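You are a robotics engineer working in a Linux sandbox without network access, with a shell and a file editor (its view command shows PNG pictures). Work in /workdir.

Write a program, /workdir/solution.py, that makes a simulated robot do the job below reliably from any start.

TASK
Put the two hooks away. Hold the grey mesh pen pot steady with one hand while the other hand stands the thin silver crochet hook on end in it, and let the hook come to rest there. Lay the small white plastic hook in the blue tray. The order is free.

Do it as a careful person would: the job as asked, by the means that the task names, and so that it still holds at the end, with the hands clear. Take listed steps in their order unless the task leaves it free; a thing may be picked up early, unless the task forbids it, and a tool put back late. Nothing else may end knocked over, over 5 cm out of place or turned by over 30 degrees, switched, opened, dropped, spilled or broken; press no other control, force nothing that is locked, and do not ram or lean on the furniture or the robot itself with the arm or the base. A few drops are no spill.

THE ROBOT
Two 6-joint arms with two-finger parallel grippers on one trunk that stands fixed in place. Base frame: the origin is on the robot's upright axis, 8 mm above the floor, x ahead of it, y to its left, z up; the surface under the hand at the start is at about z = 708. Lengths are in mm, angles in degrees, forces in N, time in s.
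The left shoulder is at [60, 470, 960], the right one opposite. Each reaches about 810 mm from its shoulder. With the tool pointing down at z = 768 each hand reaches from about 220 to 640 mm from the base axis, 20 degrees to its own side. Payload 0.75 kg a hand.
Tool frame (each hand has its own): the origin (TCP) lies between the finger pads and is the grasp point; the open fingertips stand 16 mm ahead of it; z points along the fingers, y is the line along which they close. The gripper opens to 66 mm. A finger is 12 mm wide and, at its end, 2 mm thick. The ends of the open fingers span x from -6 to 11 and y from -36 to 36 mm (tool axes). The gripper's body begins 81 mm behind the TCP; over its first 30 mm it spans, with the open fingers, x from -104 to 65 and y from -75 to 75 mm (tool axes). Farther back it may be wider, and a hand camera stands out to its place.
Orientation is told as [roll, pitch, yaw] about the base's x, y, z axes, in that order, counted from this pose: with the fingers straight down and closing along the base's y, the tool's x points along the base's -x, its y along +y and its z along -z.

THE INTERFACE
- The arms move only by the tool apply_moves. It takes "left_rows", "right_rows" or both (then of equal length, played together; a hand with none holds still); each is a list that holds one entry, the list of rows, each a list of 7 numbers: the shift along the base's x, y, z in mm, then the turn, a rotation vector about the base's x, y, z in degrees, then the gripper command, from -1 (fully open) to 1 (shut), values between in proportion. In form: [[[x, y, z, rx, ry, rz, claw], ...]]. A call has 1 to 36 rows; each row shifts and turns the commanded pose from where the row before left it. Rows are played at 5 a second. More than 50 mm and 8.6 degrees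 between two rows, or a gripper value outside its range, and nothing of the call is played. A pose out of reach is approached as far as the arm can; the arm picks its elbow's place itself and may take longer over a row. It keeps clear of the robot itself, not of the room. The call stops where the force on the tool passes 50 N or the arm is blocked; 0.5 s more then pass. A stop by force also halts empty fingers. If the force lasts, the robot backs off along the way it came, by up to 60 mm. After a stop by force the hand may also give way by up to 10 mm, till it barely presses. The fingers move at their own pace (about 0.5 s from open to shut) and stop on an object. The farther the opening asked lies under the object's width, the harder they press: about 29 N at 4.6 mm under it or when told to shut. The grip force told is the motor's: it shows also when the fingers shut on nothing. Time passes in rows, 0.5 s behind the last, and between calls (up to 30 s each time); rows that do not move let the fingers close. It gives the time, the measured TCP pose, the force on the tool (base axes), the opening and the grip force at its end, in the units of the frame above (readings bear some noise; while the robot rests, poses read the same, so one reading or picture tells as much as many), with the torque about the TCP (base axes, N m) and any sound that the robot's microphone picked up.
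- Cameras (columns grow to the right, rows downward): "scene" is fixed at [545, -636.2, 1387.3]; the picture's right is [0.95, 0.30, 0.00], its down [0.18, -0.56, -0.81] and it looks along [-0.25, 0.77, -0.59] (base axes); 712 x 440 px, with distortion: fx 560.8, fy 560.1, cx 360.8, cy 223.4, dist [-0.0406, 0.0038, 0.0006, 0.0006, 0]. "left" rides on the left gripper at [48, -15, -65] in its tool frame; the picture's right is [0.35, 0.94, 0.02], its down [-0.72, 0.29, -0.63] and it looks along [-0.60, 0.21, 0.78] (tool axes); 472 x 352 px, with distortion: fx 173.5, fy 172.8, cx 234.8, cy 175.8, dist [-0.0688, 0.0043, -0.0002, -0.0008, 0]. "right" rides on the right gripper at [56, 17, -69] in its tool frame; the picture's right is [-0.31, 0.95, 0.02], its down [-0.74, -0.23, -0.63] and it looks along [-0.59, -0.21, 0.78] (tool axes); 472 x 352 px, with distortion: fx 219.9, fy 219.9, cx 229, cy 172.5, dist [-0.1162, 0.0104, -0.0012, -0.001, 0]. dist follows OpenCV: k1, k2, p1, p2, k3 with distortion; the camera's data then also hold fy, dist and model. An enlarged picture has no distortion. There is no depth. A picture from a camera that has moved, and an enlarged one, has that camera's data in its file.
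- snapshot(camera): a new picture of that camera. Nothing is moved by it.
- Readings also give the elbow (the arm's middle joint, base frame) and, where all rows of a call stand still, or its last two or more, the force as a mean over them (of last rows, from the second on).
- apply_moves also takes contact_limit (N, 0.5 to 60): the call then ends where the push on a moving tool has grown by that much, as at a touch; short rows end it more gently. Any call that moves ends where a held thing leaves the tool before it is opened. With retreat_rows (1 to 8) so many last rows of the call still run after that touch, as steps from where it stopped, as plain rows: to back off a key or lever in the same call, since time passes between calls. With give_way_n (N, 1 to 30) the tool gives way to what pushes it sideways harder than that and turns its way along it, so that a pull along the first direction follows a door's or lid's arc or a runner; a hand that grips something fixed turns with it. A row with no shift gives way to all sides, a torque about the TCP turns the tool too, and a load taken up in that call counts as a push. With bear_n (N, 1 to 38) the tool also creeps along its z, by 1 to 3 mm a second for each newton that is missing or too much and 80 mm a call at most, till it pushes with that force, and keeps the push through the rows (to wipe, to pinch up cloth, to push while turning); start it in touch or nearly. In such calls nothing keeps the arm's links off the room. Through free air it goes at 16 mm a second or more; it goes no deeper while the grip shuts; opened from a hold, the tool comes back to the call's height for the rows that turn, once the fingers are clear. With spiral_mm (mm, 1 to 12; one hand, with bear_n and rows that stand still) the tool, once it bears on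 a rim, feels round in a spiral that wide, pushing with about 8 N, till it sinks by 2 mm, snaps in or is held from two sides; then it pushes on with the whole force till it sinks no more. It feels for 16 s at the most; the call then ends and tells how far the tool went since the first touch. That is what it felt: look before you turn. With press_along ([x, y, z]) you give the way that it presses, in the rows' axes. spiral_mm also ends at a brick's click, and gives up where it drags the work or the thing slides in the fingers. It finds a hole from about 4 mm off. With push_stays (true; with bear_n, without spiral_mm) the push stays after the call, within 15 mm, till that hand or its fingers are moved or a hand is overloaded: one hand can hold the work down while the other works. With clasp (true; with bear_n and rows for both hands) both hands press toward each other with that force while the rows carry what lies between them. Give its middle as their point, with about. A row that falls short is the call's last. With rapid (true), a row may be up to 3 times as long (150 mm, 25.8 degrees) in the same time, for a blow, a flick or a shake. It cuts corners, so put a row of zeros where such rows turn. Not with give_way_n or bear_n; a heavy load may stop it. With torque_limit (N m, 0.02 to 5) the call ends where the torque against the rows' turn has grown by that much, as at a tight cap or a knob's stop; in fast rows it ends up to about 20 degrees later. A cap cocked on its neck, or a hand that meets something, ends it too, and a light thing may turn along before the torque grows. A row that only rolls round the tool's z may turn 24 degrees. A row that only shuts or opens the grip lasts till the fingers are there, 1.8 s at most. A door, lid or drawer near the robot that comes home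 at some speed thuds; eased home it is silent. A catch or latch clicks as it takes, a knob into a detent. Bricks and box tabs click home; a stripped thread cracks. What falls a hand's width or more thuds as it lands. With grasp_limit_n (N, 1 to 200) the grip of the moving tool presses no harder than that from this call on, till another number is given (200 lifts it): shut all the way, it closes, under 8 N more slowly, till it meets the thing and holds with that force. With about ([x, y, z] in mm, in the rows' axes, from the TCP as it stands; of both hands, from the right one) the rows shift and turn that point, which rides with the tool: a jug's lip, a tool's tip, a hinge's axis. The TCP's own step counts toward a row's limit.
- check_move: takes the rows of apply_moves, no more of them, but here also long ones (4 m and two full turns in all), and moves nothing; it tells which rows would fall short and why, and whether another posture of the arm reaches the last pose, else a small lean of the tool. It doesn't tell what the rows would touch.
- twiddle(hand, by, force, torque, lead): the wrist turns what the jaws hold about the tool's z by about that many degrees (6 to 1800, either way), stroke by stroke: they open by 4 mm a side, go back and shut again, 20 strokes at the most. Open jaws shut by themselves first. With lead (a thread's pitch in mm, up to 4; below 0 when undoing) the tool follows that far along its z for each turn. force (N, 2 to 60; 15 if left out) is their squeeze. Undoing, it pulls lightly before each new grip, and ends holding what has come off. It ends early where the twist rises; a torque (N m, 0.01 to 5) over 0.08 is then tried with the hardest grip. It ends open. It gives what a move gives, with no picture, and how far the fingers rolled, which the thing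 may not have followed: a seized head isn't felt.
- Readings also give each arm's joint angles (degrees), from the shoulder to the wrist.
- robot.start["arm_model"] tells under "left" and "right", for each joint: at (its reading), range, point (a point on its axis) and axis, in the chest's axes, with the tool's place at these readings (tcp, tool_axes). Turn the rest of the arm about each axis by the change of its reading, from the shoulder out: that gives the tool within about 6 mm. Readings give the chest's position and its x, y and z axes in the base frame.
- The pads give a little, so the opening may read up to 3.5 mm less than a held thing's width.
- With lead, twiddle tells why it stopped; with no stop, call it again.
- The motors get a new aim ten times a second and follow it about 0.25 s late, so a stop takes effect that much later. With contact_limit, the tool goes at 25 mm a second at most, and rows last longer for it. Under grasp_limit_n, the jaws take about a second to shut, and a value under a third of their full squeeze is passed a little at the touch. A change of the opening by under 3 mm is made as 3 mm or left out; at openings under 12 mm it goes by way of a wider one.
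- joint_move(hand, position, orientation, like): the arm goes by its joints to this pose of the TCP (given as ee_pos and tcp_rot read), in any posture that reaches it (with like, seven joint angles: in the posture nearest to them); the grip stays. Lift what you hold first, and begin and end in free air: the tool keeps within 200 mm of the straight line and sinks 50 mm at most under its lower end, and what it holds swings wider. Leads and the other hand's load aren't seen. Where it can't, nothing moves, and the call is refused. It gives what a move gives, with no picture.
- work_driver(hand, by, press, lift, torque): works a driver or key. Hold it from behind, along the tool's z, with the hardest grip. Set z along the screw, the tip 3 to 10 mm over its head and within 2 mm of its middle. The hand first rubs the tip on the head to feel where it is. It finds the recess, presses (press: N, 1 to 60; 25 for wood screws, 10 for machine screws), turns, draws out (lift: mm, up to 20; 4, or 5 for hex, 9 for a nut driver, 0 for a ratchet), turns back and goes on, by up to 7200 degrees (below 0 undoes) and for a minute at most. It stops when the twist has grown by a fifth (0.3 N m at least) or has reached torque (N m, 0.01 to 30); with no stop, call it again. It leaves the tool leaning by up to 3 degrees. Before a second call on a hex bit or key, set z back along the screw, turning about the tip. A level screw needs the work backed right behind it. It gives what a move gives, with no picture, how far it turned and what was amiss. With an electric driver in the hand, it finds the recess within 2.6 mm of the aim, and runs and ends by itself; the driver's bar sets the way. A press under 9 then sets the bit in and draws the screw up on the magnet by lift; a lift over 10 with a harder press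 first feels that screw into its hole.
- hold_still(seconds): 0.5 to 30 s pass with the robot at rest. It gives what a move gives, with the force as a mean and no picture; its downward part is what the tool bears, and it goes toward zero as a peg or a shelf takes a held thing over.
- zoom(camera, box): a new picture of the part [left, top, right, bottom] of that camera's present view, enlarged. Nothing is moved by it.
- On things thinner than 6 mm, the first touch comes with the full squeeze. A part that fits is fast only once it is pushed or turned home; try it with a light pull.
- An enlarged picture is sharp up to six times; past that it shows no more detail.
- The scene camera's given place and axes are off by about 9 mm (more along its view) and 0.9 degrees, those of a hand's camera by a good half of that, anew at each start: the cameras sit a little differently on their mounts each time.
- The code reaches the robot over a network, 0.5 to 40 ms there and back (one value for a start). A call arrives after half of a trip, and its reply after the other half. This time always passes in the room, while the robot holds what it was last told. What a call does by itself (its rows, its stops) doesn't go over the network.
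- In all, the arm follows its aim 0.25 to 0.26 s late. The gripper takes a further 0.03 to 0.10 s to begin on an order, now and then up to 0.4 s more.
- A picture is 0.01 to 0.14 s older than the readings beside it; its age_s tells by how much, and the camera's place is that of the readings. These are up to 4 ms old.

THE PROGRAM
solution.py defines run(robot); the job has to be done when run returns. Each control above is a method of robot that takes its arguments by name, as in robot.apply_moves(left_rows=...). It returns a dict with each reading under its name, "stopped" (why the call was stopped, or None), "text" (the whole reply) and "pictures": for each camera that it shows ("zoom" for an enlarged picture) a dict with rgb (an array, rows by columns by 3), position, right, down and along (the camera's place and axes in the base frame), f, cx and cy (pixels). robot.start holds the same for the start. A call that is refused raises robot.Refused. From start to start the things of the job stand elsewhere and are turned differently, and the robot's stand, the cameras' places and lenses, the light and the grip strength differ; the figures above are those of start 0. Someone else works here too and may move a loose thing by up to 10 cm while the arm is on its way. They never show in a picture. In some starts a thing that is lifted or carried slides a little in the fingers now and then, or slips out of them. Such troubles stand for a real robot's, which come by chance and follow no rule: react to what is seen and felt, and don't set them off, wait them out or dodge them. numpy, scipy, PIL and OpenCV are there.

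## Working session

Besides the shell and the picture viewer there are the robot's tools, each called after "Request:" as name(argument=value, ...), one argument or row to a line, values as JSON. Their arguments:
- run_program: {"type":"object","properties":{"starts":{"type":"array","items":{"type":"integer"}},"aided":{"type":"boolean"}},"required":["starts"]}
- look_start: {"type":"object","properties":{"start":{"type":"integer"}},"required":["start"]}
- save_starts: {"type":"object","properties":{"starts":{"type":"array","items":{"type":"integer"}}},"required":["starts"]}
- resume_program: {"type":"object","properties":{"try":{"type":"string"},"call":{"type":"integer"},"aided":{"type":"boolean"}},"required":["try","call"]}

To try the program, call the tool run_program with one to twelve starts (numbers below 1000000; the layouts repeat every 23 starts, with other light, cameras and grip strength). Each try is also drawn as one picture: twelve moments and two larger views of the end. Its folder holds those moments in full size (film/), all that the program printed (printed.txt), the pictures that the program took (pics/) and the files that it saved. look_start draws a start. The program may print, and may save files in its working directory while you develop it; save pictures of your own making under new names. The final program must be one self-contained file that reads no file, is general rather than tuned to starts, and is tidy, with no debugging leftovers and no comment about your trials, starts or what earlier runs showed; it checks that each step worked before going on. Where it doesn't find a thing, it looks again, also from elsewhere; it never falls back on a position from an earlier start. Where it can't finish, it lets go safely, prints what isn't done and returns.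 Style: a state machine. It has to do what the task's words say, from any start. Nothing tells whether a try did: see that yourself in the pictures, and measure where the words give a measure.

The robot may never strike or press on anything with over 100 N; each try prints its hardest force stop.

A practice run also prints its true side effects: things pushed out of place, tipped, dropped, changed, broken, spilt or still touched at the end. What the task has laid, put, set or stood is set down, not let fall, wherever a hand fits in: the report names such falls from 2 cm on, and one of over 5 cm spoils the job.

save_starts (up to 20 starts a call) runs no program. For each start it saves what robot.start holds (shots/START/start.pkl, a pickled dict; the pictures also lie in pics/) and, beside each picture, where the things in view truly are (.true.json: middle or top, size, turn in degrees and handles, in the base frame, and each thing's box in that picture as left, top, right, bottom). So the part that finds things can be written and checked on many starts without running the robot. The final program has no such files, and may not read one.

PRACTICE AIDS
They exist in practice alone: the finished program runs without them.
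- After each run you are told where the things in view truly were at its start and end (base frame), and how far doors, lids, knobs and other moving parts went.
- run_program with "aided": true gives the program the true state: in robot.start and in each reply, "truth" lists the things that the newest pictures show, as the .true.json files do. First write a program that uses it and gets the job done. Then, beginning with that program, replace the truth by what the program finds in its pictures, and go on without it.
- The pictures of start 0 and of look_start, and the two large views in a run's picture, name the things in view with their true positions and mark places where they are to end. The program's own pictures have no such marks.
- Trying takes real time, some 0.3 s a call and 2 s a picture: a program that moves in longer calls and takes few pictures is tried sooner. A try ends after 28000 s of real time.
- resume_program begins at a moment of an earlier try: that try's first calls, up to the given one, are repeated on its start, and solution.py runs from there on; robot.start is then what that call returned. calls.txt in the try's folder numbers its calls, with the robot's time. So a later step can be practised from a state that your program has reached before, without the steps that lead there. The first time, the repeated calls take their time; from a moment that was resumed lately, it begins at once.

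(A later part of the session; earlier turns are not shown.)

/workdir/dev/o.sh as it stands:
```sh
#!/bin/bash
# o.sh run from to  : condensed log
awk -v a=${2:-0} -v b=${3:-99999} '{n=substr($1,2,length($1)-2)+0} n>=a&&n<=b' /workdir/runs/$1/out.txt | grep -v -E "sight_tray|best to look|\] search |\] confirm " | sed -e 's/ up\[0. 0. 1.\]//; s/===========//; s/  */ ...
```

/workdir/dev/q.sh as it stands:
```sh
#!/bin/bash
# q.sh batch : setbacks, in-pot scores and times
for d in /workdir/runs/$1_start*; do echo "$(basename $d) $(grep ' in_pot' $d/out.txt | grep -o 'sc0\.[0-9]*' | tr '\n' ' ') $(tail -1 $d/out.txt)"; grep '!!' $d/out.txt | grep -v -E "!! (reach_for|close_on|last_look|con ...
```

Request:
run_program(
  starts=[62,63,64,65,66,67,68,69,70,80],
  aided=true,
)

```text
start 62: the program ran to its end; ended at 333 s after 210 calls; force stops 0; side effects: none; picture: runs/026_start62/film.png
truly, at the start (base frame, mm): pen pot middle [356.0, 51.0, 780.0], turned -81.0 degrees; crochet hook middle [314.0, 427.0, 732.0], turned -177.0 degrees; pot top [356.0, 51.0, 734.0], turned -81.0 degrees; white printed hook middle [225.0, 304.0, 745.0], turned 92.0 degrees; blue parts tray top [362.0, 259.0, 733.0], turned -179.0 degrees; plate cleaner bottle trigger middle [483.0, 539.0, 902.0], turned to -0.0 degrees (shut 0.0, open 20.0); plate cleaner bottle middle [457.0, 553.0, 837.0], turned 152.0 degrees; press heater switch middle [484.0, 16.0, 762.0], turned to -12.0 degrees (shut -12.0, open 12.0); press handle middle [545.0, -63.0, 866.0], slid to -0.0 (shut 0.0, open 43.0); press cord middle [517.0, 103.0, 749.0]; blue parts tray middle [362.0, 259.0, 743.0], turned -89.0 degrees; blue mounting block middle [429.0, -152.0, 739.0],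 turned 10.0 degrees; press plug middle [514.0, 202.0, 770.0], turned -2.0 degrees; insert press middle [537.0, -43.0, 832.0], turned -2.0 degrees; kitchen scale tare button middle [493.0, 313.0, 748.0], slid to -0.0 (shut 0.0, open 2.0); lid middle [583.0, 522.0, 766.0], turned -86.0 degrees
truly, at the end (base frame, mm): pen pot middle [356.0, 51.0, 780.0], turned -81.0 degrees; crochet hook middle [382.0, 57.0, 794.0], turned -130.0 degrees; pot top [356.0, 51.0, 734.0], turned -81.0 degrees; white printed hook middle [363.0, 255.0, 749.0], turned 108.0 degrees; blue parts tray top [363.0, 258.0, 733.0], turned -179.0 degrees; blue parts tray middle [363.0, 258.0, 743.0], turned -89.0 degrees; plate cleaner bottle trigger middle [483.0, 539.0, 902.0], turned to -0.0 degrees (shut 0.0, open 20.0); dryer heat dial middle [473.0, -335.0, 780.0], turned to 0.0 degrees (shut 0.0, open 90.0); plate cleaner bottle middle [457.0, 553.0, 837.0], turned 152.0 degrees; kitchen scale tare button middle [493.0, 313.0, 748.0], slid to -0.0 (shut 0.0, open 2.0); dryer start key middle [479.0, -210.0, 770.0], slid to -0.0 (shut 0.0, open 1.0); blue mounting block middle [429.0, -152.0, 739.0], turned 10.0 degrees; press plug middle [514.0, 202.0, 770.0], turned -2.0 degrees; light strip switch middle [527.0, -452.0, 783.0], turned to 12.0 degrees (shut -12.0, open 12.0); spool dryer middle [558.0, -284.0, 766.0], turned -2.0 degrees; heat key middle [524.0, -476.0, 781.0], slid to -0.0 (shut 0.0, open 1.0)
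truly, parts that move: plate cleaner bottle trigger turns from 0 (shut) to 20 (open) degrees: -0 at the start, -0 to -0 on the way, -0 at the end; press heater switch turns from -12 (shut) to 12 (open) degrees: -12 at the start, -12 to -12 on the way, -12 at the end; press handle slides from 0 (shut) to 43 (open) mm: -0 at the start, -0 to -0 on the way, -0 at the end; kitchen scale tare button slides from 0 (shut) to 2 (open) mm: -0 at the start, -0 to -0 on the way, -0 at the end; dryer start key slides from 0 (shut) to 1 (open) mm: -0 at the start, -0 to -0 on the way, -0 at the end; dryer lid turns from 0 (shut) to 100 (open) degrees: -0 at the start, -0 to -0 on the way, -0 at the end; brass insert slides from 0 (shut) to 5 (open) mm: 0 at the start, 0 to 0 on the way, 0 at the end; dryer heat dial turns from 0 (shut) to 90 (open) degrees: 0 at the start, 0 to 0 on the way, 0 at the end

start 63: the program ran to its end; ended at 320 s after 189 calls; force stops 0; side effects: none; picture: runs/026_start63/film.png
truly, at the start (base frame, mm): pen pot middle [363.0, 46.0, 852.0], turned 148.0 degrees; crochet hook middle [387.0, 438.0, 804.0], turned -101.0 degrees; pot top [363.0, 46.0, 806.0], turned 148.0 degrees; white printed hook middle [265.0, 363.0, 817.0], turned 99.0 degrees; blue parts tray top [407.0, 254.0, 805.0], turned 143.0 degrees; blue parts tray middle [407.0, 254.0, 816.0], turned -127.0 degrees; press heater switch middle [556.0, -20.0, 837.0], turned to -12.0 degrees (shut -12.0, open 12.0); plate cleaner bottle trigger middle [548.0, 525.0, 991.0], turned to -0.0 degrees (shut 0.0, open 20.0); press cord middle [588.0, 77.0, 822.0]; press plug middle [579.0, 185.0, 846.0], turned 0.0 degrees; kitchen scale tare button middle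 [535.0, 321.0, 822.0], slid to -0.0 (shut 0.0, open 2.0); press handle middle [627.0, -104.0, 951.0], slid to -0.0 (shut 0.0, open 47.0); plate cleaner bottle middle [523.0, 545.0, 920.0], turned 141.0 degrees; insert press middle [617.0, -83.0, 914.0], turned 0.0 degrees; blue mounting block middle [549.0, -209.0, 812.0], turned 0.0 degrees; kitchen scale middle [625.0, 380.0, 811.0], turned -90.0 degrees
truly, at the end (base frame, mm): pen pot middle [363.0, 48.0, 852.0], turned 150.0 degrees; crochet hook middle [388.0, 32.0, 868.0], turned -35.0 degrees; pot top [363.0, 48.0, 806.0], turned 150.0 degrees; white printed hook middle [410.0, 254.0, 821.0], turned 100.0 degrees; blue parts tray top [409.0, 253.0, 805.0], turned 143.0 degrees; blue parts tray middle [409.0, 253.0, 816.0], turned -127.0 degrees; kitchen scale tare button middle [535.0, 321.0, 822.0], slid to -0.0 (shut 0.0, open 2.0); plate cleaner bottle trigger middle [548.0, 525.0, 991.0], turned to -0.0 degrees (shut 0.0, open 20.0); plate cleaner bottle middle [523.0, 545.0, 920.0], turned 141.0 degrees; dryer start key middle [562.0, -269.0, 846.0], slid to -0.0 (shut 0.0, open 2.0); dryer heat dial middle [563.0, -406.0, 856.0], turned to 0.0 degrees (shut 0.0, open 90.0); brass insert middle [549.0, -209.0, 825.0], slid to 0.0 (shut 0.0, open 5.0); blue mounting block middle [549.0, -209.0, 812.0], turned 0.0 degrees; press plug middle [579.0, 185.0, 846.0], turned 0.0 degrees
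truly, parts that move: press heater switch turns from -12 (shut) to 12 (open) degrees: -12 at the start, -12 to -12 on the way, -12 at the end; plate cleaner bottle trigger turns from 0 (shut) to 20 (open) degrees: -0 at the start, -0 to -0 on the way, -0 at the end; kitchen scale tare button slides from 0 (shut) to 2 (open) mm: -0 at the start, -0 to -0 on the way, -0 at the end; press handle slides from 0 (shut) to 47 (open) mm: -0 at the start, -0 to -0 on the way, -0 at the end; dryer heat dial turns from 0 (shut) to 90 (open) degrees: 0 at the start, 0 to 0 on the way, 0 at the end; dryer start key slides from 0 (shut) to 2 (open) mm: -0 at the start, -0 to -0 on the way, -0 at the end; brass insert slides from 0 (shut) to 5 (open) mm: 0 at the start, 0 to 0 on the way, 0 at the end

start 64: the program ran to its end; ended at 292 s after 190 calls; force stops 0; side effects: none; picture: runs/026_start64/film.png
truly, at the start (base frame, mm): pen pot middle [241.0, 41.0, 769.0], turned 117.0 degrees; crochet hook middle [377.0, 397.0, 727.0], turned 85.0 degrees; pot top [241.0, 41.0, 728.0], turned 117.0 degrees; white printed hook middle [372.0, 279.0, 738.0], turned -165.0 degrees; blue parts tray top [387.0, 144.0, 727.0], turned 109.0 degrees; press heater switch middle [495.0, -17.0, 757.0], turned to -12.0 degrees (shut -12.0, open 12.0); press handle middle [557.0, -96.0, 862.0], slid to -0.0 (shut 0.0, open 43.0); plate cleaner bottle trigger middle [509.0, 498.0, 899.0], turned to -0.0 degrees (shut 0.0, open 20.0); blue parts tray middle [387.0, 144.0, 737.0], turned -161.0 degrees; press cord middle [527.0, 71.0, 744.0]; plate cleaner bottle middle [480.0, 506.0, 833.0], turned 165.0 degrees; blue mounting block middle [421.0, -171.0, 734.0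], turned 44.0 degrees; insert press middle [548.0, -77.0, 828.0], turned -2.0 degrees; press plug middle [523.0, 171.0, 765.0], turned -2.0 degrees; kitchen scale tare button middle [472.0, 302.0, 743.0], slid to -0.0 (shut 0.0, open 2.0); dryer start key middle [491.0, -246.0, 765.0], slid to -0.0 (shut 0.0, open 1.0)
truly, at the end (base frame, mm): pen pot middle [240.0, 42.0, 769.0], turned 117.0 degrees; crochet hook middle [262.0, 52.0, 783.0], turned 137.0 degrees; pot top [240.0, 42.0, 728.0], turned 117.0 degrees; white printed hook middle [389.0, 142.0, 742.0], turned -165.0 degrees; blue parts tray top [387.0, 144.0, 727.0], turned 109.0 degrees; blue parts tray middle [387.0, 144.0, 737.0], turned -161.0 degrees; dryer heat dial middle [487.0, -371.0, 775.0], turned to 0.0 degrees (shut 0.0, open 90.0); kitchen scale tare button middle [472.0, 302.0, 743.0], slid to -0.0 (shut 0.0, open 2.0); blue mounting block middle [421.0, -171.0, 734.0], turned 44.0 degrees; plate cleaner bottle trigger middle [509.0, 498.0, 899.0], turned to -0.0 degrees (shut 0.0, open 20.0); plate cleaner bottle middle [480.0, 506.0, 833.0], turned 165.0 degrees; press plug middle [523.0, 171.0, 765.0], turned -2.0 degrees; spool dryer middle [572.0, -319.0, 761.0], turned -2.0 degrees; light strip switch middle [542.0, -489.0, 779.0], turned to 12.0 degrees (shut -12.0, open 12.0); kitchen scale middle [564.0, 338.0, 733.0], turned -101.0 degrees; heat key middle [540.0, -513.0, 776.0], slid to -0.0 (shut 0.0, open 1.0)
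truly, parts that move: press heater switch turns from -12 (shut) to 12 (open) degrees: -12 at the start, -12 to -12 on the way, -12 at the end; press handle slides from 0 (shut) to 43 (open) mm: -0 at the start, -0 to -0 on the way, -0 at the end; plate cleaner bottle trigger turns from 0 (shut) to 20 (open) degrees: -0 at the start, -0 to -0 on the way, -0 at the end; kitchen scale tare button slides from 0 (shut) to 2 (open) mm: -0 at the start, -0 to -0 on the way, -0 at the end; dryer start key slides from 0 (shut) to 1 (open) mm: -0 at the start, -0 to -0 on the way, -0 at the end; dryer heat dial turns from 0 (shut) to 90 (open) degrees: 0 at the start, 0 to 0 on the way, 0 at the end; brass insert slides from 0 (shut) to 5 (open) mm: 0 at the start, 0 to 0 on the way, 0 at the end; light strip switch turns from -12 (shut) to 12 (open) degrees: 12 at the start, 12 to 12 on the way, 12 at the end

start 65: the program ran to its end; ended at 308 s after 187 calls; force stops 0; side effects: none; picture: runs/026_start65/film.png
truly, at the start (base frame, mm): pen pot middle [282.0, -87.0, 784.0], turned -130.0 degrees; crochet hook middle [374.0, 400.0, 739.0], turned 135.0 degrees; pot top [282.0, -87.0, 740.0], turned -130.0 degrees; white printed hook middle [304.0, 221.0, 751.0], turned 89.0 degrees; blue parts tray top [384.0, 144.0, 739.0], turned -95.0 degrees; plate cleaner bottle trigger middle [539.0, 469.0, 909.0], turned to -0.0 degrees (shut 0.0, open 20.0); plate cleaner bottle middle [510.0, 463.0, 844.0], turned -169.0 degrees; press handle middle [516.0, -158.0, 873.0], slid to -0.0 (shut 0.0, open 43.0); press heater switch middle [460.0, -75.0, 768.0], turned to -12.0 degrees (shut -12.0, open 12.0); press cord middle [499.0, 10.0, 755.0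]; press plug middle [502.0, 108.0, 776.0], turned -6.0 degrees; blue parts tray middle [384.0, 144.0, 749.0], turned -5.0 degrees; insert press middle [508.0, -138.0, 839.0], turned -6.0 degrees; lid middle [602.0, 415.0, 773.0], turned -112.0 degrees; dryer plug middle [588.0, 98.0, 776.0], turned -6.0 degrees; blue mounting block middle [434.0, -246.0, 746.0], turned -6.0 degrees
truly, at the end (base frame, mm): pen pot middle [284.0, -88.0, 784.0], turned -133.0 degrees; crochet hook middle [300.0, -71.0, 798.0], turned 160.0 degrees; pot top [284.0, -88.0, 740.0], turned -133.0 degrees; white printed hook middle [387.0, 145.0, 754.0], turned 89.0 degrees; blue parts tray top [384.0, 144.0, 739.0], turned -95.0 degrees; dryer heat dial middle [426.0, -425.0, 786.0], turned to 0.0 degrees (shut 0.0, open 90.0); dryer start key middle [439.0, -301.0, 776.0], slid to -0.0 (shut 0.0, open 1.0); brass insert middle [434.0, -246.0, 757.0], slid to 0.0 (shut 0.0, open 5.0); blue mounting block middle [434.0, -246.0, 746.0], turned -6.0 degrees; blue parts tray middle [384.0, 144.0, 749.0], turned -5.0 degrees; kitchen scale tare button middle [477.0, 236.0, 754.0], slid to -0.0 (shut 0.0, open 2.0); plate cleaner bottle middle [510.0, 463.0, 844.0], turned -169.0 degrees; spool dryer middle [514.0, -380.0, 772.0], turned -6.0 degrees; press handle middle [516.0, -158.0, 873.0], slid to -0.0 (shut 0.0, open 43.0); plate cleaner bottle trigger middle [539.0, 469.0, 909.0], turned to -0.0 degrees (shut 0.0, open 20.0); dryer lid middle [540.0, -378.0, 812.0], turned to -0.0 degrees (shut 0.0, open 100.0)
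truly, parts that move: plate cleaner bottle trigger turns from 0 (shut) to 20 (open) degrees: -0 at the start, -0 to -0 on the way, -0 at the end; press handle slides from 0 (shut) to 43 (open) mm: -0 at the start, -0 to -0 on the way, -0 at the end; press heater switch turns from -12 (shut) to 12 (open) degrees: -12 at the start, -12 to -12 on the way, -12 at the end; kitchen scale tare button slides from 0 (shut) to 2 (open) mm: -0 at the start, -0 to -0 on the way, -0 at the end; dryer start key slides from 0 (shut) to 1 (open) mm: -0 at the start, -0 to -0 on the way, -0 at the end; dryer heat dial turns from 0 (shut) to 90 (open) degrees: 0 at the start, 0 to 0 on the way, 0 at the end; dryer lid turns from 0 (shut) to 100 (open) degrees: -0 at the start, -0 to -0 on the way, -0 at the end; brass insert slides from 0 (shut) to 5 (open) mm: 0 at the start, 0 to 0 on the way, 0 at the end

start 66: the program ran to its end; ended at 313 s after 180 calls; force stops 0; side effects: none; picture: runs/026_start66/film.png
truly, at the start (base frame, mm): pen pot middle [393.0, -62.0, 834.0], turned 159.0 degrees; crochet hook middle [397.0, 460.0, 789.0], turned 25.0 degrees; pot top [393.0, -62.0, 790.0], turned 159.0 degrees; white printed hook middle [264.0, 276.0, 801.0], turned 130.0 degrees; blue parts tray top [430.0, 213.0, 789.0], turned 171.0 degrees; press heater switch middle [564.0, -7.0, 821.0], turned to -12.0 degrees (shut -12.0, open 12.0); blue parts tray middle [430.0, 213.0, 800.0], turned -99.0 degrees; press handle middle [637.0, -87.0, 934.0], slid to -0.0 (shut 0.0, open 46.0); press cord middle [593.0, 90.0, 807.0]; press plug middle [581.0, 195.0, 829.0], turned 2.0 degrees; kitchen scale tare button middle [508.0, 328.0, 806.0], slid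 to -0.0 (shut 0.0, open 2.0); insert press middle [626.0, -67.0, 897.0], turned 2.0 degrees; blue mounting block middle [563.0, -193.0, 796.0], turned 2.0 degrees; plate cleaner bottle trigger middle [544.0, 560.0, 973.0], turned to -0.0 degrees (shut 0.0, open 20.0); dryer start key middle [577.0, -252.0, 829.0], slid to -0.0 (shut 0.0, open 2.0); plate cleaner bottle middle [512.0, 560.0, 902.0], turned -179.0 degrees
truly, at the end (base frame, mm): pen pot middle [392.0, -62.0, 834.0], turned 159.0 degrees; crochet hook middle [396.0, -39.0, 847.0], turned -32.0 degrees; pot top [392.0, -62.0, 790.0], turned 159.0 degrees; white printed hook middle [432.0, 213.0, 805.0], turned 131.0 degrees; blue parts tray top [430.0, 212.0, 789.0], turned 171.0 degrees; blue parts tray middle [430.0, 212.0, 800.0], turned -99.0 degrees; kitchen scale tare button middle [508.0, 328.0, 806.0], slid to -0.0 (shut 0.0, open 2.0); plate cleaner bottle middle [512.0, 560.0, 902.0], turned -179.0 degrees; plate cleaner bottle trigger middle [544.0, 560.0, 973.0], turned to -0.0 degrees (shut 0.0, open 20.0); dryer heat dial middle [581.0, -386.0, 840.0], turned to 0.0 degrees (shut 0.0, open 90.0); dryer start key middle [577.0, -252.0, 829.0], slid to -0.0 (shut 0.0, open 2.0); press plug middle [581.0, 195.0, 829.0], turned 2.0 degrees; kitchen scale middle [597.0, 385.0, 795.0], turned -90.0 degrees; brass insert middle [563.0, -193.0, 809.0], slid to 0.0 (shut 0.0, open 5.0)
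truly, parts that move: press heater switch turns from -12 (shut) to 12 (open) degrees: -12 at the start, -12 to -12 on the way, -12 at the end; press handle slides from 0 (shut) to 46 (open) mm: -0 at the start, -0 to -0 on the way, -0 at the end; kitchen scale tare button slides from 0 (shut) to 2 (open) mm: -0 at the start, -0 to -0 on the way, -0 at the end; plate cleaner bottle trigger turns from 0 (shut) to 20 (open) degrees: -0 at the start, -0 to -0 on the way, -0 at the end; dryer start key slides from 0 (shut) to 2 (open) mm: -0 at the start, -0 to -0 on the way, -0 at the end; dryer heat dial turns from 0 (shut) to 90 (open) degrees: 0 at the start, 0 to 0 on the way, 0 at the end; dryer lid turns from 0 (shut) to 100 (open) degrees: -0 at the start, -0 to -0 on the way, -0 at the end; brass insert slides from 0 (shut) to 5 (open) mm: 0 at the start, 0 to 0 on the way, 0 at the end

start 67: the program ran to its end; ended at 330 s after 191 calls; force stops 0; side effects: none; picture: runs/026_start67/film.png
truly, at the start (base frame, mm): pen pot middle [371.0, -77.0, 858.0], turned 178.0 degrees; crochet hook middle [466.0, 459.0, 811.0], turned -34.0 degrees; pot top [371.0, -77.0, 812.0], turned 178.0 degrees; white printed hook middle [412.0, 346.0, 823.0], turned -162.0 degrees; blue parts tray top [356.0, 139.0, 811.0], turned -113.0 degrees; dryer heat dial middle [534.0, -466.0, 864.0], turned to 0.0 degrees (shut 0.0, open 90.0); plate cleaner bottle trigger middle [590.0, 514.0, 1001.0], turned to -0.0 degrees (shut 0.0, open 20.0); light strip switch middle [593.0, -598.0, 868.0], turned to 12.0 degrees (shut -12.0, open 12.0); spool dryer middle [630.0, -410.0, 848.0], turned -3.0 degrees; dryer lid middle [659.0, -406.0, 893.0],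 turned to -0.0 degrees (shut 0.0, open 100.0); model dial middle [616.0, -616.0, 875.0], turned to 0.0 degrees (shut 0.0, open 90.0); plate cleaner bottle middle [560.0, 528.0, 928.0], turned 156.0 degrees; kitchen scale tare button middle [546.0, 270.0, 828.0], slid to -0.0 (shut 0.0, open 2.0); blue mounting block middle [533.0, -265.0, 819.0], turned -3.0 degrees; grey filament spool middle [664.0, -407.0, 840.0], turned -83.0 degrees; blue parts tray middle [356.0, 139.0, 823.0], turned -23.0 degrees
truly, at the end (base frame, mm): pen pot middle [371.0, -77.0, 858.0], turned 179.0 degrees; crochet hook middle [384.0, -58.0, 871.0], turned -76.0 degrees; pot top [371.0, -77.0, 812.0], turned 179.0 degrees; white printed hook middle [357.0, 136.0, 828.0], turned -164.0 degrees; blue parts tray top [356.0, 138.0, 811.0], turned -113.0 degrees; blue parts tray middle [356.0, 138.0, 823.0], turned -23.0 degrees; brass insert middle [533.0, -265.0, 832.0], slid to 0.0 (shut 0.0, open 6.0); blue mounting block middle [533.0, -265.0, 819.0], turned -3.0 degrees; dryer start key middle [542.0, -327.0, 853.0], slid to -0.0 (shut 0.0, open 2.0); kitchen scale tare button middle [546.0, 270.0, 828.0], slid to -0.0 (shut 0.0, open 2.0)
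truly, parts that move: dryer heat dial turns from 0 (shut) to 90 (open) degrees: 0 at the start, 0 to 0 on the way, 0 at the end; plate cleaner bottle trigger turns from 0 (shut) to 20 (open) degrees: -0 at the start, -0 to -0 on the way, -0 at the end; light strip switch turns from -12 (shut) to 12 (open) degrees: 12 at the start, 12 to 12 on the way, 12 at the end; dryer lid turns from 0 (shut) to 100 (open) degrees: -0 at the start, -0 to -0 on the way, -0 at the end; model dial turns from 0 (shut) to 90 (open) degrees: 0 at the start, 0 to 0 on the way, 0 at the end; kitchen scale tare button slides from 0 (shut) to 2 (open) mm: -0 at the start, -0 to -0 on the way, -0 at the end; press handle slides from 0 (shut) to 48 (open) mm: -0 at the start, -0 to -0 on the way, -0 at the end; press heater switch turns from -12 (shut) to 12 (open) degrees: -12 at the start, -12 to -12 on the way, -12 at the end

start 68: the program ran to its end; ended at 414 s after 284 calls; force stops 0; side effects: none; picture: runs/026_start68/film.png
truly, at the start (base frame, mm): pen pot middle [626.0, 269.0, 866.0], turned 75.0 degrees; crochet hook middle [403.0, 573.0, 817.0], turned -2.0 degrees; pot top [626.0, 269.0, 818.0], turned 75.0 degrees; white printed hook middle [355.0, 481.0, 830.0], turned -153.0 degrees; blue parts tray top [541.0, 416.0, 817.0], turned -79.0 degrees; blue parts tray middle [541.0, 416.0, 828.0], turned 11.0 degrees; kitchen scale tare button middle [634.0, 505.0, 835.0], slid to -0.0 (shut 0.0, open 2.0)
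truly, at the end (base frame, mm): pen pot middle [532.0, 244.0, 866.0], turned 90.0 degrees; crochet hook middle [529.0, 247.0, 872.0], turned -36.0 degrees; pot top [532.0, 244.0, 818.0], turned 90.0 degrees; white printed hook middle [542.0, 415.0, 834.0], turned -153.0 degrees; blue parts tray top [541.0, 416.0, 817.0], turned -79.0 degrees; blue parts tray middle [541.0, 416.0, 828.0], turned 11.0 degrees
truly, parts that move: kitchen scale tare button slides from 0 (shut) to 2 (open) mm: -0 at the start, -0 to -0 on the way, -0 at the end; press heater switch turns from -12 (shut) to 12 (open) degrees: -12 at the start, -12 to -12 on the way, -12 at the end; press handle slides from 0 (shut) to 47 (open) mm: -0 at the start, -0 to -0 on the way, -0 at the end; brass insert slides from 0 (shut) to 6 (open) mm: 0 at the start, 0 to 0 on the way, 0 at the end; dryer start key slides from 0 (shut) to 2 (open) mm: -0 at the start, -0 to -0 on the way, -0 at the end; dryer lid turns from 0 (shut) to 100 (open) degrees: -0 at the start, -0 to -0 on the way, -0 at the end

start 69: the program ran to its end; ended at 309 s after 179 calls; force stops 0; side effects: none; picture: runs/026_start69/film.png
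truly, at the start (base frame, mm): pen pot middle [298.0, -66.0, 758.0], turned -126.0 degrees; crochet hook middle [622.0, 141.0, 710.0], turned -93.0 degrees; pot top [298.0, -66.0, 712.0], turned -126.0 degrees; white printed hook middle [523.0, 181.0, 723.0], turned 51.0 degrees; blue parts tray top [450.0, 10.0, 710.0], turned 156.0 degrees; blue parts tray middle [450.0, 10.0, 720.0], turned -114.0 degrees; press handle middle [461.0, -350.0, 842.0], slid to -0.0 (shut 0.0, open 42.0); press heater switch middle [462.0, -252.0, 739.0], turned to -12.0 degrees (shut -12.0, open 12.0); press plug middle [598.0, -127.0, 747.0], turned -41.0 degrees; press cord middle [541.0, -205.0, 726.0]; insert press middle [466.0, -330.0, 809.0], turned -41.0 degrees; kitchen scale tare button middle [651.0, 13.0, 726.0], slid to -0.0 (shut 0.0, open 2.0); blue mounting block middle [346.0, -375.0, 717.0], turned -41.0 degrees; dryer plug middle [663.0, -182.0, 747.0], turned -41.0 degrees; dryer start key middle [319.0, -423.0, 747.0], slid to -0.0 (shut 0.0, open 1.0); plate cleaner bottle trigger middle [819.0, 124.0, 877.0], turned to -0.0 degrees (shut 0.0, open 20.0)
truly, at the end (base frame, mm): pen pot middle [299.0, -69.0, 758.0], turned -131.0 degrees; crochet hook middle [307.0, -44.0, 771.0], turned -64.0 degrees; pot top [299.0, -69.0, 712.0], turned -131.0 degrees; white printed hook middle [453.0, 8.0, 727.0], turned 51.0 degrees; blue parts tray top [451.0, 8.0, 710.0], turned 156.0 degrees; dryer start key middle [319.0, -423.0, 747.0], slid to -0.0 (shut 0.0, open 1.0); dryer heat dial middle [239.0, -516.0, 757.0], turned to 0.0 degrees (shut 0.0, open 90.0); blue mounting block middle [346.0, -375.0, 717.0], turned -41.0 degrees; press handle middle [461.0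, -350.0, 842.0], slid to -0.0 (shut 0.0, open 42.0); spool dryer middle [336.0, -528.0, 743.0], turned -41.0 degrees; dryer lid middle [358.0, -542.0, 783.0], turned to -0.0 degrees (shut 0.0, open 100.0); grey filament spool middle [362.0, -544.0, 736.0], turned -121.0 degrees; insert press middle [466.0, -330.0, 809.0], turned -41.0 degrees; press heater switch middle [462.0, -252.0, 739.0], turned to -12.0 degrees (shut -12.0, open 12.0); purple mounting block middle [485.0, -471.0, 717.0], turned -41.0 degrees; filament guide tube middle [356.0, -704.0, 911.0]
truly, parts that move: press handle slides from 0 (shut) to 42 (open) mm: -0 at the start, -0 to -0 on the way, -0 at the end; press heater switch turns from -12 (shut) to 12 (open) degrees: -12 at the start, -12 to -12 on the way, -12 at the end; kitchen scale tare button slides from 0 (shut) to 2 (open) mm: -0 at the start, -0 to -0 on the way, -0 at the end; dryer start key slides from 0 (shut) to 1 (open) mm: -0 at the start, -0 to -0 on the way, -0 at the end; plate cleaner bottle trigger turns from 0 (shut) to 20 (open) degrees: -0 at the start, -0 to -0 on the way, -0 at the end; dryer heat dial turns from 0 (shut) to 90 (open) degrees: 0 at the start, 0 to 0 on the way, 0 at the end; dryer lid turns from 0 (shut) to 100 (open) degrees: -0 at the start, -0 to -0 on the way, -0 at the end; light strip switch turns from -12 (shut) to 12 (open) degrees: 12 at the start, 12 to 12 on the way, 12 at the end

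start 70: the program ran to its end; ended at 313 s after 179 calls; force stops 0; side effects: none; picture: runs/026_start70/film.png
truly, at the start (base frame, mm): pen pot middle [465.0, -125.0, 857.0], turned -134.0 degrees; crochet hook middle [370.0, 457.0, 806.0], turned -132.0 degrees; pot top [465.0, -125.0, 807.0], turned -134.0 degrees; white printed hook middle [319.0, 211.0, 819.0], turned 62.0 degrees; blue parts tray top [442.0, 162.0, 806.0], turned -93.0 degrees; blue parts tray middle [442.0, 162.0, 817.0], turned -3.0 degrees; kitchen scale tare button middle [579.0, 232.0, 823.0], slid to -0.0 (shut 0.0, open 2.0); press heater switch middle [625.0, -82.0, 838.0], turned to -12.0 degrees (shut -12.0, open 12.0); press plug middle [641.0, 125.0, 847.0], turned 2.0 degrees; kitchen scale middle [654.0, 310.0, 812.0], turned -77.0 degrees; press cord middle [654.0, 17.0, 824.0]; plate cleaner bottle middle [587.0, 540.0, 922.0], turned -135.0 degrees; press handle middle [699.0, -164.0, 954.0], slid to -0.0 (shut 0.0, open 47.0); insert press middle [688.0, -143.0, 916.0], turned 2.0 degrees; dryer plug middle [736.0, 129.0, 847.0], turned 2.0 degrees; lid middle [716.0, 483.0, 844.0], turned -48.0 degrees
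truly, at the end (base frame, mm): pen pot middle [465.0, -129.0, 857.0], turned -139.0 degrees; crochet hook middle [487.0, -110.0, 874.0], turned 4.0 degrees; pot top [465.0, -129.0, 807.0], turned -139.0 degrees; white printed hook middle [444.0, 159.0, 823.0], turned 62.0 degrees; blue parts tray top [443.0, 161.0, 806.0], turned -93.0 degrees; blue parts tray middle [443.0, 161.0, 817.0], turned -3.0 degrees; kitchen scale tare button middle [579.0, 232.0, 823.0], slid to -0.0 (shut 0.0, open 2.0)
truly, parts that move: kitchen scale tare button slides from 0 (shut) to 2 (open) mm: -0 at the start, -0 to -0 on the way, -0 at the end; press heater switch turns from -12 (shut) to 12 (open) degrees: -12 at the start, -12 to -12 on the way, -12 at the end; press handle slides from 0 (shut) to 47 (open) mm: -0 at the start, -0 to -0 on the way, -0 at the end; plate cleaner bottle trigger turns from 0 (shut) to 20 (open) degrees: -0 at the start, -0 to -0 on the way, -0 at the end; dryer start key slides from 0 (shut) to 2 (open) mm: -0 at the start, -0 to -0 on the way, -0 at the end; dryer lid turns from 0 (shut) to 100 (open) degrees: -0 at the start, -0 to -0 on the way, -0 at the end; dryer heat dial turns from 0 (shut) to 90 (open) degrees: 0 at the start, 0 to 0 on the way, 0 at the end

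start 80: the program ran to its end; ended at 324 s after 196 calls; force stops 0; side effects: none; picture: runs/026_start80/film.png
truly, at the start (base frame, mm): pen pot middle [501.0, 23.0, 833.0], turned -105.0 degrees; crochet hook middle [520.0, 278.0, 787.0], turned -150.0 degrees; pot top [501.0, 23.0, 789.0], turned -105.0 degrees; white printed hook middle [405.0, 188.0, 799.0], turned -31.0 degrees; blue parts tray top [525.0, 125.0, 788.0], turned -97.0 degrees; blue parts tray middle [525.0, 125.0, 798.0], turned -7.0 degrees; press heater switch middle [615.0, -111.0, 819.0], turned to -12.0 degrees (shut -12.0, open 12.0); press handle middle [677.0, -199.0, 931.0], slid to -0.0 (shut 0.0, open 46.0); press cord middle [655.0, -20.0, 805.0]; press plug middle [656.0, 86.0, 828.0], turned -5.0 degrees; insert press middle [669.0, -178.0, 895.0], turned -5.0 degrees; blue mounting block middle [591.0, -294.0, 795.0], turned -5.0 degrees; plate cleaner bottle trigger middle [675.0, 472.0, 969.0], turned to -0.0 degrees (shut 0.0, open 20.0); kitchen scale tare button middle [626.0, 222.0, 804.0], slid to -0.0 (shut 0.0, open 2.0)
truly, at the end (base frame, mm): pen pot middle [502.0, 21.0, 833.0], turned -106.0 degrees; crochet hook middle [524.0, 34.0, 848.0], turned -161.0 degrees; pot top [502.0, 21.0, 789.0], turned -106.0 degrees; white printed hook middle [525.0, 124.0, 803.0], turned -31.0 degrees; blue parts tray top [526.0, 125.0, 788.0], turned -97.0 degrees; blue parts tray middle [526.0, 125.0, 798.0], turned -7.0 degrees
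truly, parts that move: press heater switch turns from -12 (shut) to 12 (open) degrees: -12 at the start, -12 to -12 on the way, -12 at the end; press handle slides from 0 (shut) to 46 (open) mm: -0 at the start, -0 to -0 on the way, -0 at the end; plate cleaner bottle trigger turns from 0 (shut) to 20 (open) degrees: -0 at the start, -0 to -0 on the way, -0 at the end; kitchen scale tare button slides from 0 (shut) to 2 (open) mm: -0 at the start, -0 to -0 on the way, -0 at the end; dryer start key slides from 0 (shut) to 2 (open) mm: -0 at the start, -0 to -0 on the way, -0 at the end; dryer heat dial turns from 0 (shut) to 90 (open) degrees: 0 at the start, 0 to 0 on the way, 0 at the end; dryer lid turns from 0 (shut) to 100 (open) degrees: -0 at the start, -0 to -0 on the way, -0 at the end; brass insert slides from 0 (shut) to 5 (open) mm: 0 at the start, 0 to 0 on the way, 0 at the end
```

```bash
cd /workdir/dev && for d in ../runs/026_*; do echo "$(basename $d) $(grep '\] side ' $d/out.txt | sed -E 's/.*side (e|f)[a-z]* ([0-9]+) [a-z]+ off([0-9]+) el([0-9]+) d([0-9]+) pot0(\.[0-9]+).* sc0(\.[0-9]+).*/\1\2:o\3e\4=\7/' | tr '\n' ' ')"; done; ./q.sh 026; ./o.sh 026_start68 0 400 140 | grep -E "State|pen pot" | cut -c1-140
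```

```text
026_start62 e180:o11e70=.27 e60:o6e63=.24 e300:o8e63=.24 f180:o8e63=.73 f60:o4e62=.42 f300:o10e69=.44 
026_start63 e180:o19e75=.19 e60:o7e65=.29 e300:o14e68=.27 f180:o5e59=.75 f60:o14e67=.63 f300:o19e75=.58 
026_start64 e180:o6e65=.20 e60:o4e63=.31 e300:o7e65=.25 f180:o9e68=.69 f60:o10e68=.43 f300:o6e65=.23 
026_start65 e180:o3e62=.27 e60:o8e67=.27 e300:o8e67=.26 f180:o3e61=.75 f60:o11e69=.50 f300:o12e70=.49 
026_start66 e180:o4e61=.17 e60:o14e69=.21 e300:o21e80=.10 f180:o3e61=.70 f60:o14e69=.65 f300:o22e80=.22 
026_start67 e180:o1e60=.19 e60:o7e65=.24 e300:o8e63=.22 f180:o6e64=.80 f60:o6e64=.54 f300:o6e63=.50 
026_start68 e180:o18e75=.23 e60:o5e55=.19 e300:o13e65=.37 f180:o11e67=.60 f60:o8e67=.57 f300:o6e65=.35 
026_start69 e180:o5e64=.21 e60:o7e66=.24 e300:o7e65=.21 f180:o4e62=.52 f60:o11e69=.33 f300:o7e66=.66 
026_start70 e180:o5e64=.28 e60:o5e64=.28 e300:o23e81=.18 f180:o4e62=.70 f60:o13e68=.58 f300:o16e70=.58 
026_start80 e180:o23e76=.17 e60:o8e67=.27 e300:o16e66=.25 f180:o3e61=.56 f60:o3e57=.41 [195] side full 300 fail no pose was found to see the pen pot 
026_start62 sc0.70  [210] real 409 cpu 52 rss 225
[77] !! pick_white_hook -> Setback the white hook is no longer under the hand
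026_start63 sc0.79  [189] real 390 cpu 47 rss 218
026_start64 sc0.69  [190] real 361 cpu 43 rss 201
026_start65 sc0.76  [187] real 400 cpu 53 rss 225
026_start66 sc0.66  [180] real 386 cpu 48 rss 211
026_start67 sc0.70  [191] real 410 cpu 57 rss 217
026_start68 sc0.60 sc0.31 sc0.27 sc0.56  [284] real 497 cpu 55 rss 242
026_start69 sc0.53  [179] real 390 cpu 48 rss 213
026_start70 sc0.73  [179] real 399 cpu 49 rss 228
026_start80 sc0.54  [196] real 414 cpu 51 rss 239
[4] find_tray -> State.CALIBRATE t=7.9
[48] calibrate -> State.SURVEY t=77.7
[59] examine scene 6 -> <pen pot [632. 269.7 867.6] yaw0 s104.4 sc0.83 err [6. 0.7 1.6]> 
[62] survey -> State.CHOOSE t=79.0
[62] best to see the pen pot -> <pose [ 617.4 255.7 1005.2] z[ 0.3 0.1 -0.9] gap66 cost12.1> 
[65] examine left 15 -> <pen pot [629.3 269.2 867.3] yaw0 s103.8 sc0.72 err [3.3 0.2 1.3]> 
[65] best to see the pen pot -> <pose [586.1 263.3 998.7] z[ 0.1 -0.1 -1. ] gap66 cost4.0> 
[68] examine left 15 -> <pen pot [640.1 260.2 868. ] yaw0 s105.1 sc0.18 err [105.1 17.2 2. ]> 
[68] best to see the pen pot -> <pose [615. 310. 999.6] z[ 0.2 -0.1 -1. ] gap66 cost6.1> 
[71] examine left 15 -> <pen pot [644.3 277.4 867.6] yaw0 s104.5 sc0.13 err [109.3 34.4 1.6]> 
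[72] choose -> State.PICK_WHITE_HOOK t=131.4
[83] pick_white_hook -> State.LAY_WHITE_HOOK t=147.0
[104] lay_white_hook -> State.SURVEY t=170.3
[109] examine scene 15 -> <pen pot [636.6 274.6 869.9] yaw0 s109.1 sc0.24 err [101.6 31.6 3.9]> 
[118] examine scene 6 -> <pen pot [541.3 242.3 867.6] yaw0 s104.5 sc0.74 err [ 6.3 -0.7 1.6]> 
[120] survey -> State.CHOOSE t=178.4
[120] choose -> State.FETCH_POT t=178.4
[120] best to grasp the pen pot -> <pose [563.9 273.9 920.4] z[ 0.2 -0.1 -1. ] gap28 cost0.0> 
[120] best to see the pen pot -> <pose [ 508.3 242.2 1002.8] z[ 0. -0. -1.] gap66 cost1.1> 
[123] examine left 24 -> <pen pot [533.4 244.2 866.8] yaw0 s102.8 sc0.79 err [-1.6 1.2 0.8]> 
[123] best to grasp the pen pot -> <pose [555.7 275.2 918.7] z[ 0.2 -0.1 -1. ] gap28 cost0.0> 
[127] last_look left Pot -> <pen pot [534.2 243.9 866.8] yaw0 s102.8 sc0.69 err [-0.8 0.9 0.8]> 
[150] fetch_pot -> State.SURVEY t=217.0
[155] examine scene 15 -> <pen pot [477.6 78.2 867.7] yaw0 s104.6 sc0.75 err [9.6 0.2 1.7]> 
[157] survey -> State.CHOOSE t=223.6
[157] choose -> State.HOLD_POT t=223.6
[157] best to grasp the pen pot -> <pose [505. 50.9 923.6] z[ 0.5 0.5 -0.6] gap28 cost2.0> 
[157] best to see the pen pot -> <pose [ 447.1 28.6 1001.3] z[ 0.2 0.6 -0.8] gap66 cost3.0> 
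[160] examine right 24 -> <pen pot [470.3 77.1 866.8] yaw0 s102.7 sc0.82 err [ 2.3 -0.9 0.8]> 
[160] best to grasp the pen pot -> <pose [497.3 50.3 921.8] z[ 0.5 0.5 -0.6] gap28 cost2.2> 
[163] last_look right Pot -> <pen pot [473.3 77. 863.8] yaw0 s102.7 sc0.67 err [ 5.3 -1. -2.2]> 
[170] hold_pot -> State.PICK_CROCHET_HOOK t=245.6
[192] pick_crochet_hook -> State.STAND_CROCHET_HOOK t=265.8
[215] stand_crochet_hook -> State.RELEASE_POT t=299.6
[221] release_pot -> State.SURVEY t=311.4
[225] examine scene 15 -> <pen pot [477.5 76.3 867.6] yaw0 s104.4 sc0.75 err [9.5 0.3 1.6]> 
[226] best to see the pen pot -> <pose [ 458.5 69.5 1005.2] z[ 0.3 -0.1 -0.9] gap66 cost11.4> 
[229] examine left 15 -> <pen pot [470.6 75. 867.1] yaw0 s103.4 sc0.73 err [ 2.6 -1. 1.1]> 
[230] survey -> State.CHOOSE t=331.2
[230] choose -> State.RETURN_POT t=331.2
[230] best to grasp the pen pot -> <pose [452.9 46.3 920.3] z[ 0.1 -0.1 -1. ] gap28 cost0.0> 
[230] best to see the pen pot -> <pose [ 441.4 83.8 1001.7] z[ 0. -0.2 -1. ] gap66 cost1.8> 
[233] examine left 24 -> <pen pot [467.1 76.5 866.7] yaw0 s102.5 sc0.73 err [-0.9 0.5 0.7]> 
[233] best to grasp the pen pot -> <pose [443. 46.9 918.4] z[ 0.1 -0.1 -1. ] gap28 cost0.0> 
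[236] last_look left Pot -> <pen pot [466.5 76.6 866.7] yaw0 s102.5 sc0.67 err [-1.5 0.6 0.7]> 
[257] return_pot -> State.SURVEY t=366.1
[262] examine scene 15 -> <pen pot [539.1 243.2 867.7] yaw0 s104.6 sc0.76 err [ 7.1 -0.8 1.7]> 
[263] best to see the pen pot -> <pose [ 539. 276.2 1002.8] z[ 0. -0. -1.] gap66 cost6.4> 
[266] examine left 15 -> <pen pot [534.6 246.7 867. ] yaw0 s103.1 sc0.76 err [2.6 2.7 1. ]> 
[266] best to see the pen pot -> <pose [ 544.2 231.1 1006.2] z[ 0.2 -0. -1. ] gap66 cost8.7> 
[270] examine left 15 -> <pen pot [533.4 246.5 866.9] yaw0 s103.1 sc0.77 err [1.4 2.5 0.9]> 
[270] best to see the pen pot -> <pose [ 507.3 234.6 1002.8] z[ 0. 0. -1.] gap66 cost3.2> 
[273] examine left 15 -> <pen pot [531.1 244.1 866.8] yaw0 s102.8 sc0.79 err [-0.9 0.1 0.8]> 
[274] survey -> State.CHOOSE t=390.2
[274] choose -> State.RETURN_POT t=390.2
[274] return_pot -> State.CHOOSE t=390.2
[274] choose -> State.DONE t=390.2
[274] best to see the pen pot -> <pose [ 538.8 218. 1004.5] z[ 0.2 0. -1. ] gap66 cost8.8> 
[277] examine left 15 -> <pen pot [535.1 242.3 867. ] yaw0 s103.1 sc0.74 err [ 3.1 -1.7 1. ]> 
[277] best to see the pen pot -> <pose [ 507.3 234.6 1002.8] z[ 0. 0. -1.] gap66 cost3.5> 
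[280] examine left 15 -> <pen pot [531.2 244.3 866.8] yaw0 s102.7 sc0.77 err [-0.8 0.3 0.8]> 
[280] best to see the pen pot -> <pose [ 547.6 275.1 1002.8] z[ 0. -0. -1.] gap66 cost4.1> 
[283] examine left 15 -> <pen pot [535.7 248. 867. ] yaw0 s103.1 sc0.72 err [3.7 4. 1. ]> 
```

```bash
cd /workdir/dev && for n in 511 611 1275 1435 1646 1809 1935; do sed -n "${n}p" core.py; done; awk 'length>100' core.py | wc -l; cat src/30_tray.py
```

```text
        return max(np.abs(self.tray.misfit(view, outline)[0]).mean() / view.pixels_per_mm(self.tray.place)
            best = climb(lambda values: thing.moved(values @ ways).match(edges, tolerance, outline).mean(),
    return q[np.argmax(merit - 1e3 * (arm.slack(q) < 0) - 20 * np.maximum(25 - arm.clearances(q).min(0), 0))]
    yaws = bearing(first.axes[:, 0]) - bearing(rod.axes[:, 0]) + np.add(*choices((0, 180), (-20, 0, 20))) * DEG
        finds = [thing.fitted(edges, self.room.table + by) for by in ((-3, 0, 3) if kind is Pot else [0])]
                if (rod.distance(pot) > 170 or not strayed) and plan_hold(hand.other, rod, pot).possible:
        hand = min(self.hands, key=lambda hand: plan_pot_move(hand, pot, place).cost.min(initial=np.inf))
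31
# --------------------------------------------------------------------------------------
# The tray, and the calibration of arms and cameras on it
# --------------------------------------------------------------------------------------

class Tray:
    """Place of the middle of its underside, yaw, length and its slight lean about x and y."""
    WIDTH, HEIGHT, CORNER, FLOOR = 0.769, 0.208, 0.061, 0.023  # shares of its length
    USUAL_LENGTH = 127.0

    def __init__(self, values):
        self.values = np.array(values, float)
        self.place, self.yaw, self.length = self.values[:3], values[3], values[4]
        self.axes = rotation([values[5], values[6], 0]) @ turn("z", self.yaw)
        self.half = np.array([0.5, self.WIDTH / 2]) * self.length
        self.floor = self.place + UP * self.FLOOR * self.length
        self.top = self.place[2] + self.HEIGHT * self.length

    def contains(self, points):
        return (np.abs((points - self.place) @ self.axes)[..., :2] < self.half).all(-1)

    def hull_points(self):
        angles = np.concatenate([np.linspace(0.001, 0.999, 6) + k for k in range(4)]) * np.pi / 2
        out = level(angles)
        corners = np.sign(out) * [0.5 - self.CORNER, self.WIDTH / 2 - self.CORNER, 0]
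        rings = [corners + out * (self.CORNER - inset) + UP * z
                 for inset, z in ((0.012, 0), (0, 0.015), (0, self.HEIGHT - 0.008),
                                  (0.006, self.HEIGHT))]
        return self.place + self.length * np.concatenate(rings) @ self.axes.T

    def misfit(self, view, outline):
        """How far each outline point lies outside of the tray's picture, and which way."""
        uv = view.project(self.hull_points())
        hull = uv[cv2.convexHull(uv.astype(np.float32), returnPoints=False)[:, 0]]
        normals = unit(np.roll(hull, -1, 0) - hull)[:, ::-1] * [1, -1]
        beyond = outline @ normals.T - (hull * normals).sum(1)
        return beyond.max(1), normals[beyond.argmax(1)]


def blue_patches(view):
    """The convex outlines of the tray-coloured patches, the largest first."""
    mask = tinted(view.colours(), *TRAY_HUES).astype(np.uint8)
    mask = cv2.morphologyEx(mask, cv2.MORPH_OPEN, np.ones((3, 3), np.uint8))
    contours = cv2.findContours(mask, cv2.RETR_EXTERNAL, cv2.CHAIN_APPROX_SIMPLE)[0]
    contours = sorted((c for c in contours if cv2.contourArea(c) > 150),
                      key=cv2.contourArea, reverse=True)
    return [cv2.convexHull(c)[:, 0].astype(np.float32) for c in contours]


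def trace_outline(view, patch, count=90):
    """Exact points on a blue patch's edge, but for where something dark hides it."""
    loop = np.vstack([patch, patch[:1]])
    way = np.concatenate([[0], np.cumsum(np.linalg.norm(np.diff(loop, axis=0), axis=1))])
    at = np.linspace(0, way[-1], count, endpoint=False)
    points = np.column_stack([np.interp(at, way, loop[:, k]) for k in (0, 1)])
    normals = unit(np.roll(points, -1, 0) - np.roll(points, 1, 0))[:, ::-1] * [1, -1]
    steps = np.arange(-5, 5.1, 0.25)
    across = sample(blur(view.rgb, 0.7), points[:, None] + normals[:, None] * steps[:, None])
    blue = across[..., 2] - across[..., 0]
    inner, outer = blue[:, 6:10].mean(1), blue[:, -6:].mean(1)
    share = np.clip((blue - outer[:, None]) / np.maximum(inner - outer, 1)[:, None], 0, 1)
    edge = steps[8] + 0.25 * ((share[:, 8:] > 0.5).sum(1) - 0.5)
    clear = ((inner - outer > 15) & (across[:, -1, 0] > across[:, 8, 0] + 15)
             & view.shows(points, 6))
    return (points + normals * edge[:, None])[clear]


def tray_from_patch(view, patch, z):
    """The tray on a table at height z that best fills the patch, and its misfit in mm."""
    rim = view.at_height(patch, z + Tray.HEIGHT * Tray.USUAL_LENGTH / 2)
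    (x, y), (a, b), angle = cv2.minAreaRect(rim[:, :2].astype(np.float32))
    outline = trace_outline(view, patch)
    if len(outline) < 35:
        return None, np.inf

    def tray(v):
        return Tray([v[0], v[1], z, v[2], v[3], 0, 0])

    fits = [least_squares(lambda v: tray(v).misfit(view, outline)[0],
                          [x, y, (angle + quarter) * DEG, max(a, b) * 0.92],
                          x_scale=[1, 1, 0.02, 1], loss="soft_l1", max_nfev=20)
            for quarter in (0, 90)]
    best = min(fits, key=lambda fit: fit.cost)
    return tray(best.x), np.abs(best.fun).mean() / view.pixels_per_mm(tray(best.x).place)


def spot_tray(view, expected, within):
    """The tray and its outline in this view, if it shows near where it is expected."""
    for patch in blue_patches(view)[:4]:
        if np.linalg.norm(view.at_height(patch.mean(0), expected.top)[:2]
                          - expected.place[:2]) < within + 40:
            tray, misfit = tray_from_patch(view, patch, expected.place[2])
            if misfit < 3 and abs(tray.length / expected.length - 1) < 0.25:
                return tray, trace_outline(view, patch)
    return None, None


def search_tray(view):
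    """The tray when nothing but its shape and usual size are known; None if it doesn't show."""
    found = [(2.0, None)]
    for patch in blue_patches(view)[:6]:
        tray, misfit = tray_from_patch(view, patch, view.position[2] - 400)
        if tray is not None:
            scale = Tray.USUAL_LENGTH / tray.length
            place = view.position + (tray.place - view.position) * scale
            if 150 < place[0] < 850 and abs(place[1]) < 800 and 550 < place[2] < 980:
                found.append((misfit * scale, Tray([*place, tray.yaw, Tray.USUAL_LENGTH, 0, 0])))
    return min(found, key=lambda entry: entry[0])[1]


def lens_place(view, position, axes):
    """The true place of a hand camera near the given one (tool frame), told by the open
    fingertips in its view; None if they don't stand out."""
    corners = np.array([(12.9, 42.8, -2), (8.6, 36.3, 16), (8.6, 33, 16), (0.2, 33, 16),
                        (-7.8, 35, -4)])
    outline = points_on([corners[[k, k + 1]] * [1, side, 1]
                         for side in (1, -1) for k in (0, 2, 2, 3)], 1.5)
    view = copy.copy(view)
    view.rgb, view.position, view.axes = np.clip(view.rgb, 50, 130), position, axes
    edges = Edges(view)
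    shifts = np.column_stack(choices(*[np.arange(-18, 19, 2.0)] * 3))
    shift = shifts[edges.match(*outline, 1.5, shifts).mean(1).argmax()]
    for tolerance in (1.0, 0.6):
        shift = climb(lambda v: edges.match(*outline, tolerance, v[None]).mean(), shift, np.ones(3))
    return position - shift if edges.match(*outline, 0.5, shift[None]).mean() > 0.77 else None


class Calibration:
    """The errors of the joint readings and of the cameras' places, fitted together with the
    tray to its outlines in pictures from many sides. The tray gives the table's height."""
    MOUNT = {"scene": slice(0, 6), "left": slice(6, 12), "right": slice(12, 18)}
    JOINTS = {"left": slice(18, 24), "right": slice(24, 30)}
    SHIFT = {"left": slice(30, 33), "right": slice(33, 36)}
    SPREAD = np.array([8, 8, 10] + [0.7 * DEG] * 3 + ([5] * 3 + [0.4 * DEG] * 3) * 2
                      + [angle * DEG for angle in (0.8, 0.5, 0.6, 2.5, 2, 2.5)] * 2 + [3] * 6)

    def __init__(self, start):
        self.errors = np.zeros(36)
        self.sightings = []
        self.tray = None
        self.mounts, self.lenses, self.first_q = {}, {}, {}
        self.shifts = {side: np.zeros(3) for side in SHOULDER}  # of each arm as a whole
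        for side in SHOULDER:
            tcp, axes = read_pose(start, side)
            self.first_q[side] = inverse(side, tcp, axes)
            view = View(side, start["pictures"][side])
            self.mounts[side] = axes.T @ (view.position - tcp), axes.T @ view.axes
            self.add_fingers(view)

    def add_fingers(self, view):
        if view.camera not in self.lenses:
            lens = lens_place(view, *self.mounts[view.camera])
            if lens is not None:
                self.lenses[view.camera] = lens

    def joint_errors(self, side):
        return self.errors[self.JOINTS[side]]

    def mount(self, side):
        """The hand camera's place and axes in the tool frame."""
        return self.shifted(side, *self.mounts[side])

    def shifted(self, camera, position, axes):
        error = self.errors[self.MOUNT[camera]]
        return position + axes @ error[:3], axes @ rotation(error[3:])

    def place(self, view):
        """Give the view its camera's true place."""
        position, axes = view.as_told
        if view.camera in SHOULDER:
            offset, lean = self.mounts[view.camera]
            tool = axes @ lean.T
            q = inverse(view.camera, position - tool @ offset, tool)
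            tcp, tool = forward(view.camera, q + self.joint_errors(view.camera))[2:]
            position, axes = tcp + self.shifts[view.camera] + tool @ offset, tool @ lean
        view.position, view.axes = self.shifted(view.camera, position, axes)
        return view

    def residuals(self, values):
        self.errors, self.tray = values[:36], Tray(values[36:])
        for side, q in self.first_q.items():
            told, true = forward(side, np.stack([q, q + self.joint_errors(side)]))[2]
            self.shifts[side] = told - true + self.errors[self.SHIFT[side]]
        parts = [self.errors / self.SPREAD, [(self.tray.length - Tray.USUAL_LENGTH) / 10],
                 values[-2:] / (0.7 * DEG)]
        parts += [(self.mount(side)[0] - lens) / 0.8 for side, lens in self.lenses.items()]
        for view, outline in self.sightings:
            off, normals = self.tray.misfit(self.place(view), outline)
            play = 0.1 * DEG * view.f  # each picture may be shifted by this much as a whole
            shift = np.linalg.solve(normals.T @ normals + np.eye(2) / play ** 2, normals.T @ off)
            parts += [(off - normals @ shift) / 1.5, shift / play]
        return np.concatenate(parts)

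    def add(self, view, outline):
        self.sightings.append((view, outline))
        fit = least_squares(self.residuals, np.concatenate([self.errors, self.tray.values]),
                            x_scale=np.concatenate([self.SPREAD, [9, 9, 9, DEG, 3, DEG, DEG]]),
                            loss="soft_l1", max_nfev=25, ftol=1e-4)
        self.residuals(fit.x)

    def worst_misfit(self):
        """How far the tray's outline is off, in mm, in the picture that fits least."""
        return max(np.abs(self.tray.misfit(view, outline)[0]).mean() / view.pixels_per_mm(self.tray.place)
                   for view, outline in self.sightings)


def read_pose(reading, side):
    """TCP and tool axes as the motors tell them."""
    lean = Rotation.from_euler("xyz", reading[side + "_tcp_rot"], degrees=True).as_matrix()
    return np.array(reading[side + "_ee_pos"], float), lean @ np.diag([-1.0, 1.0, -1.0])
```

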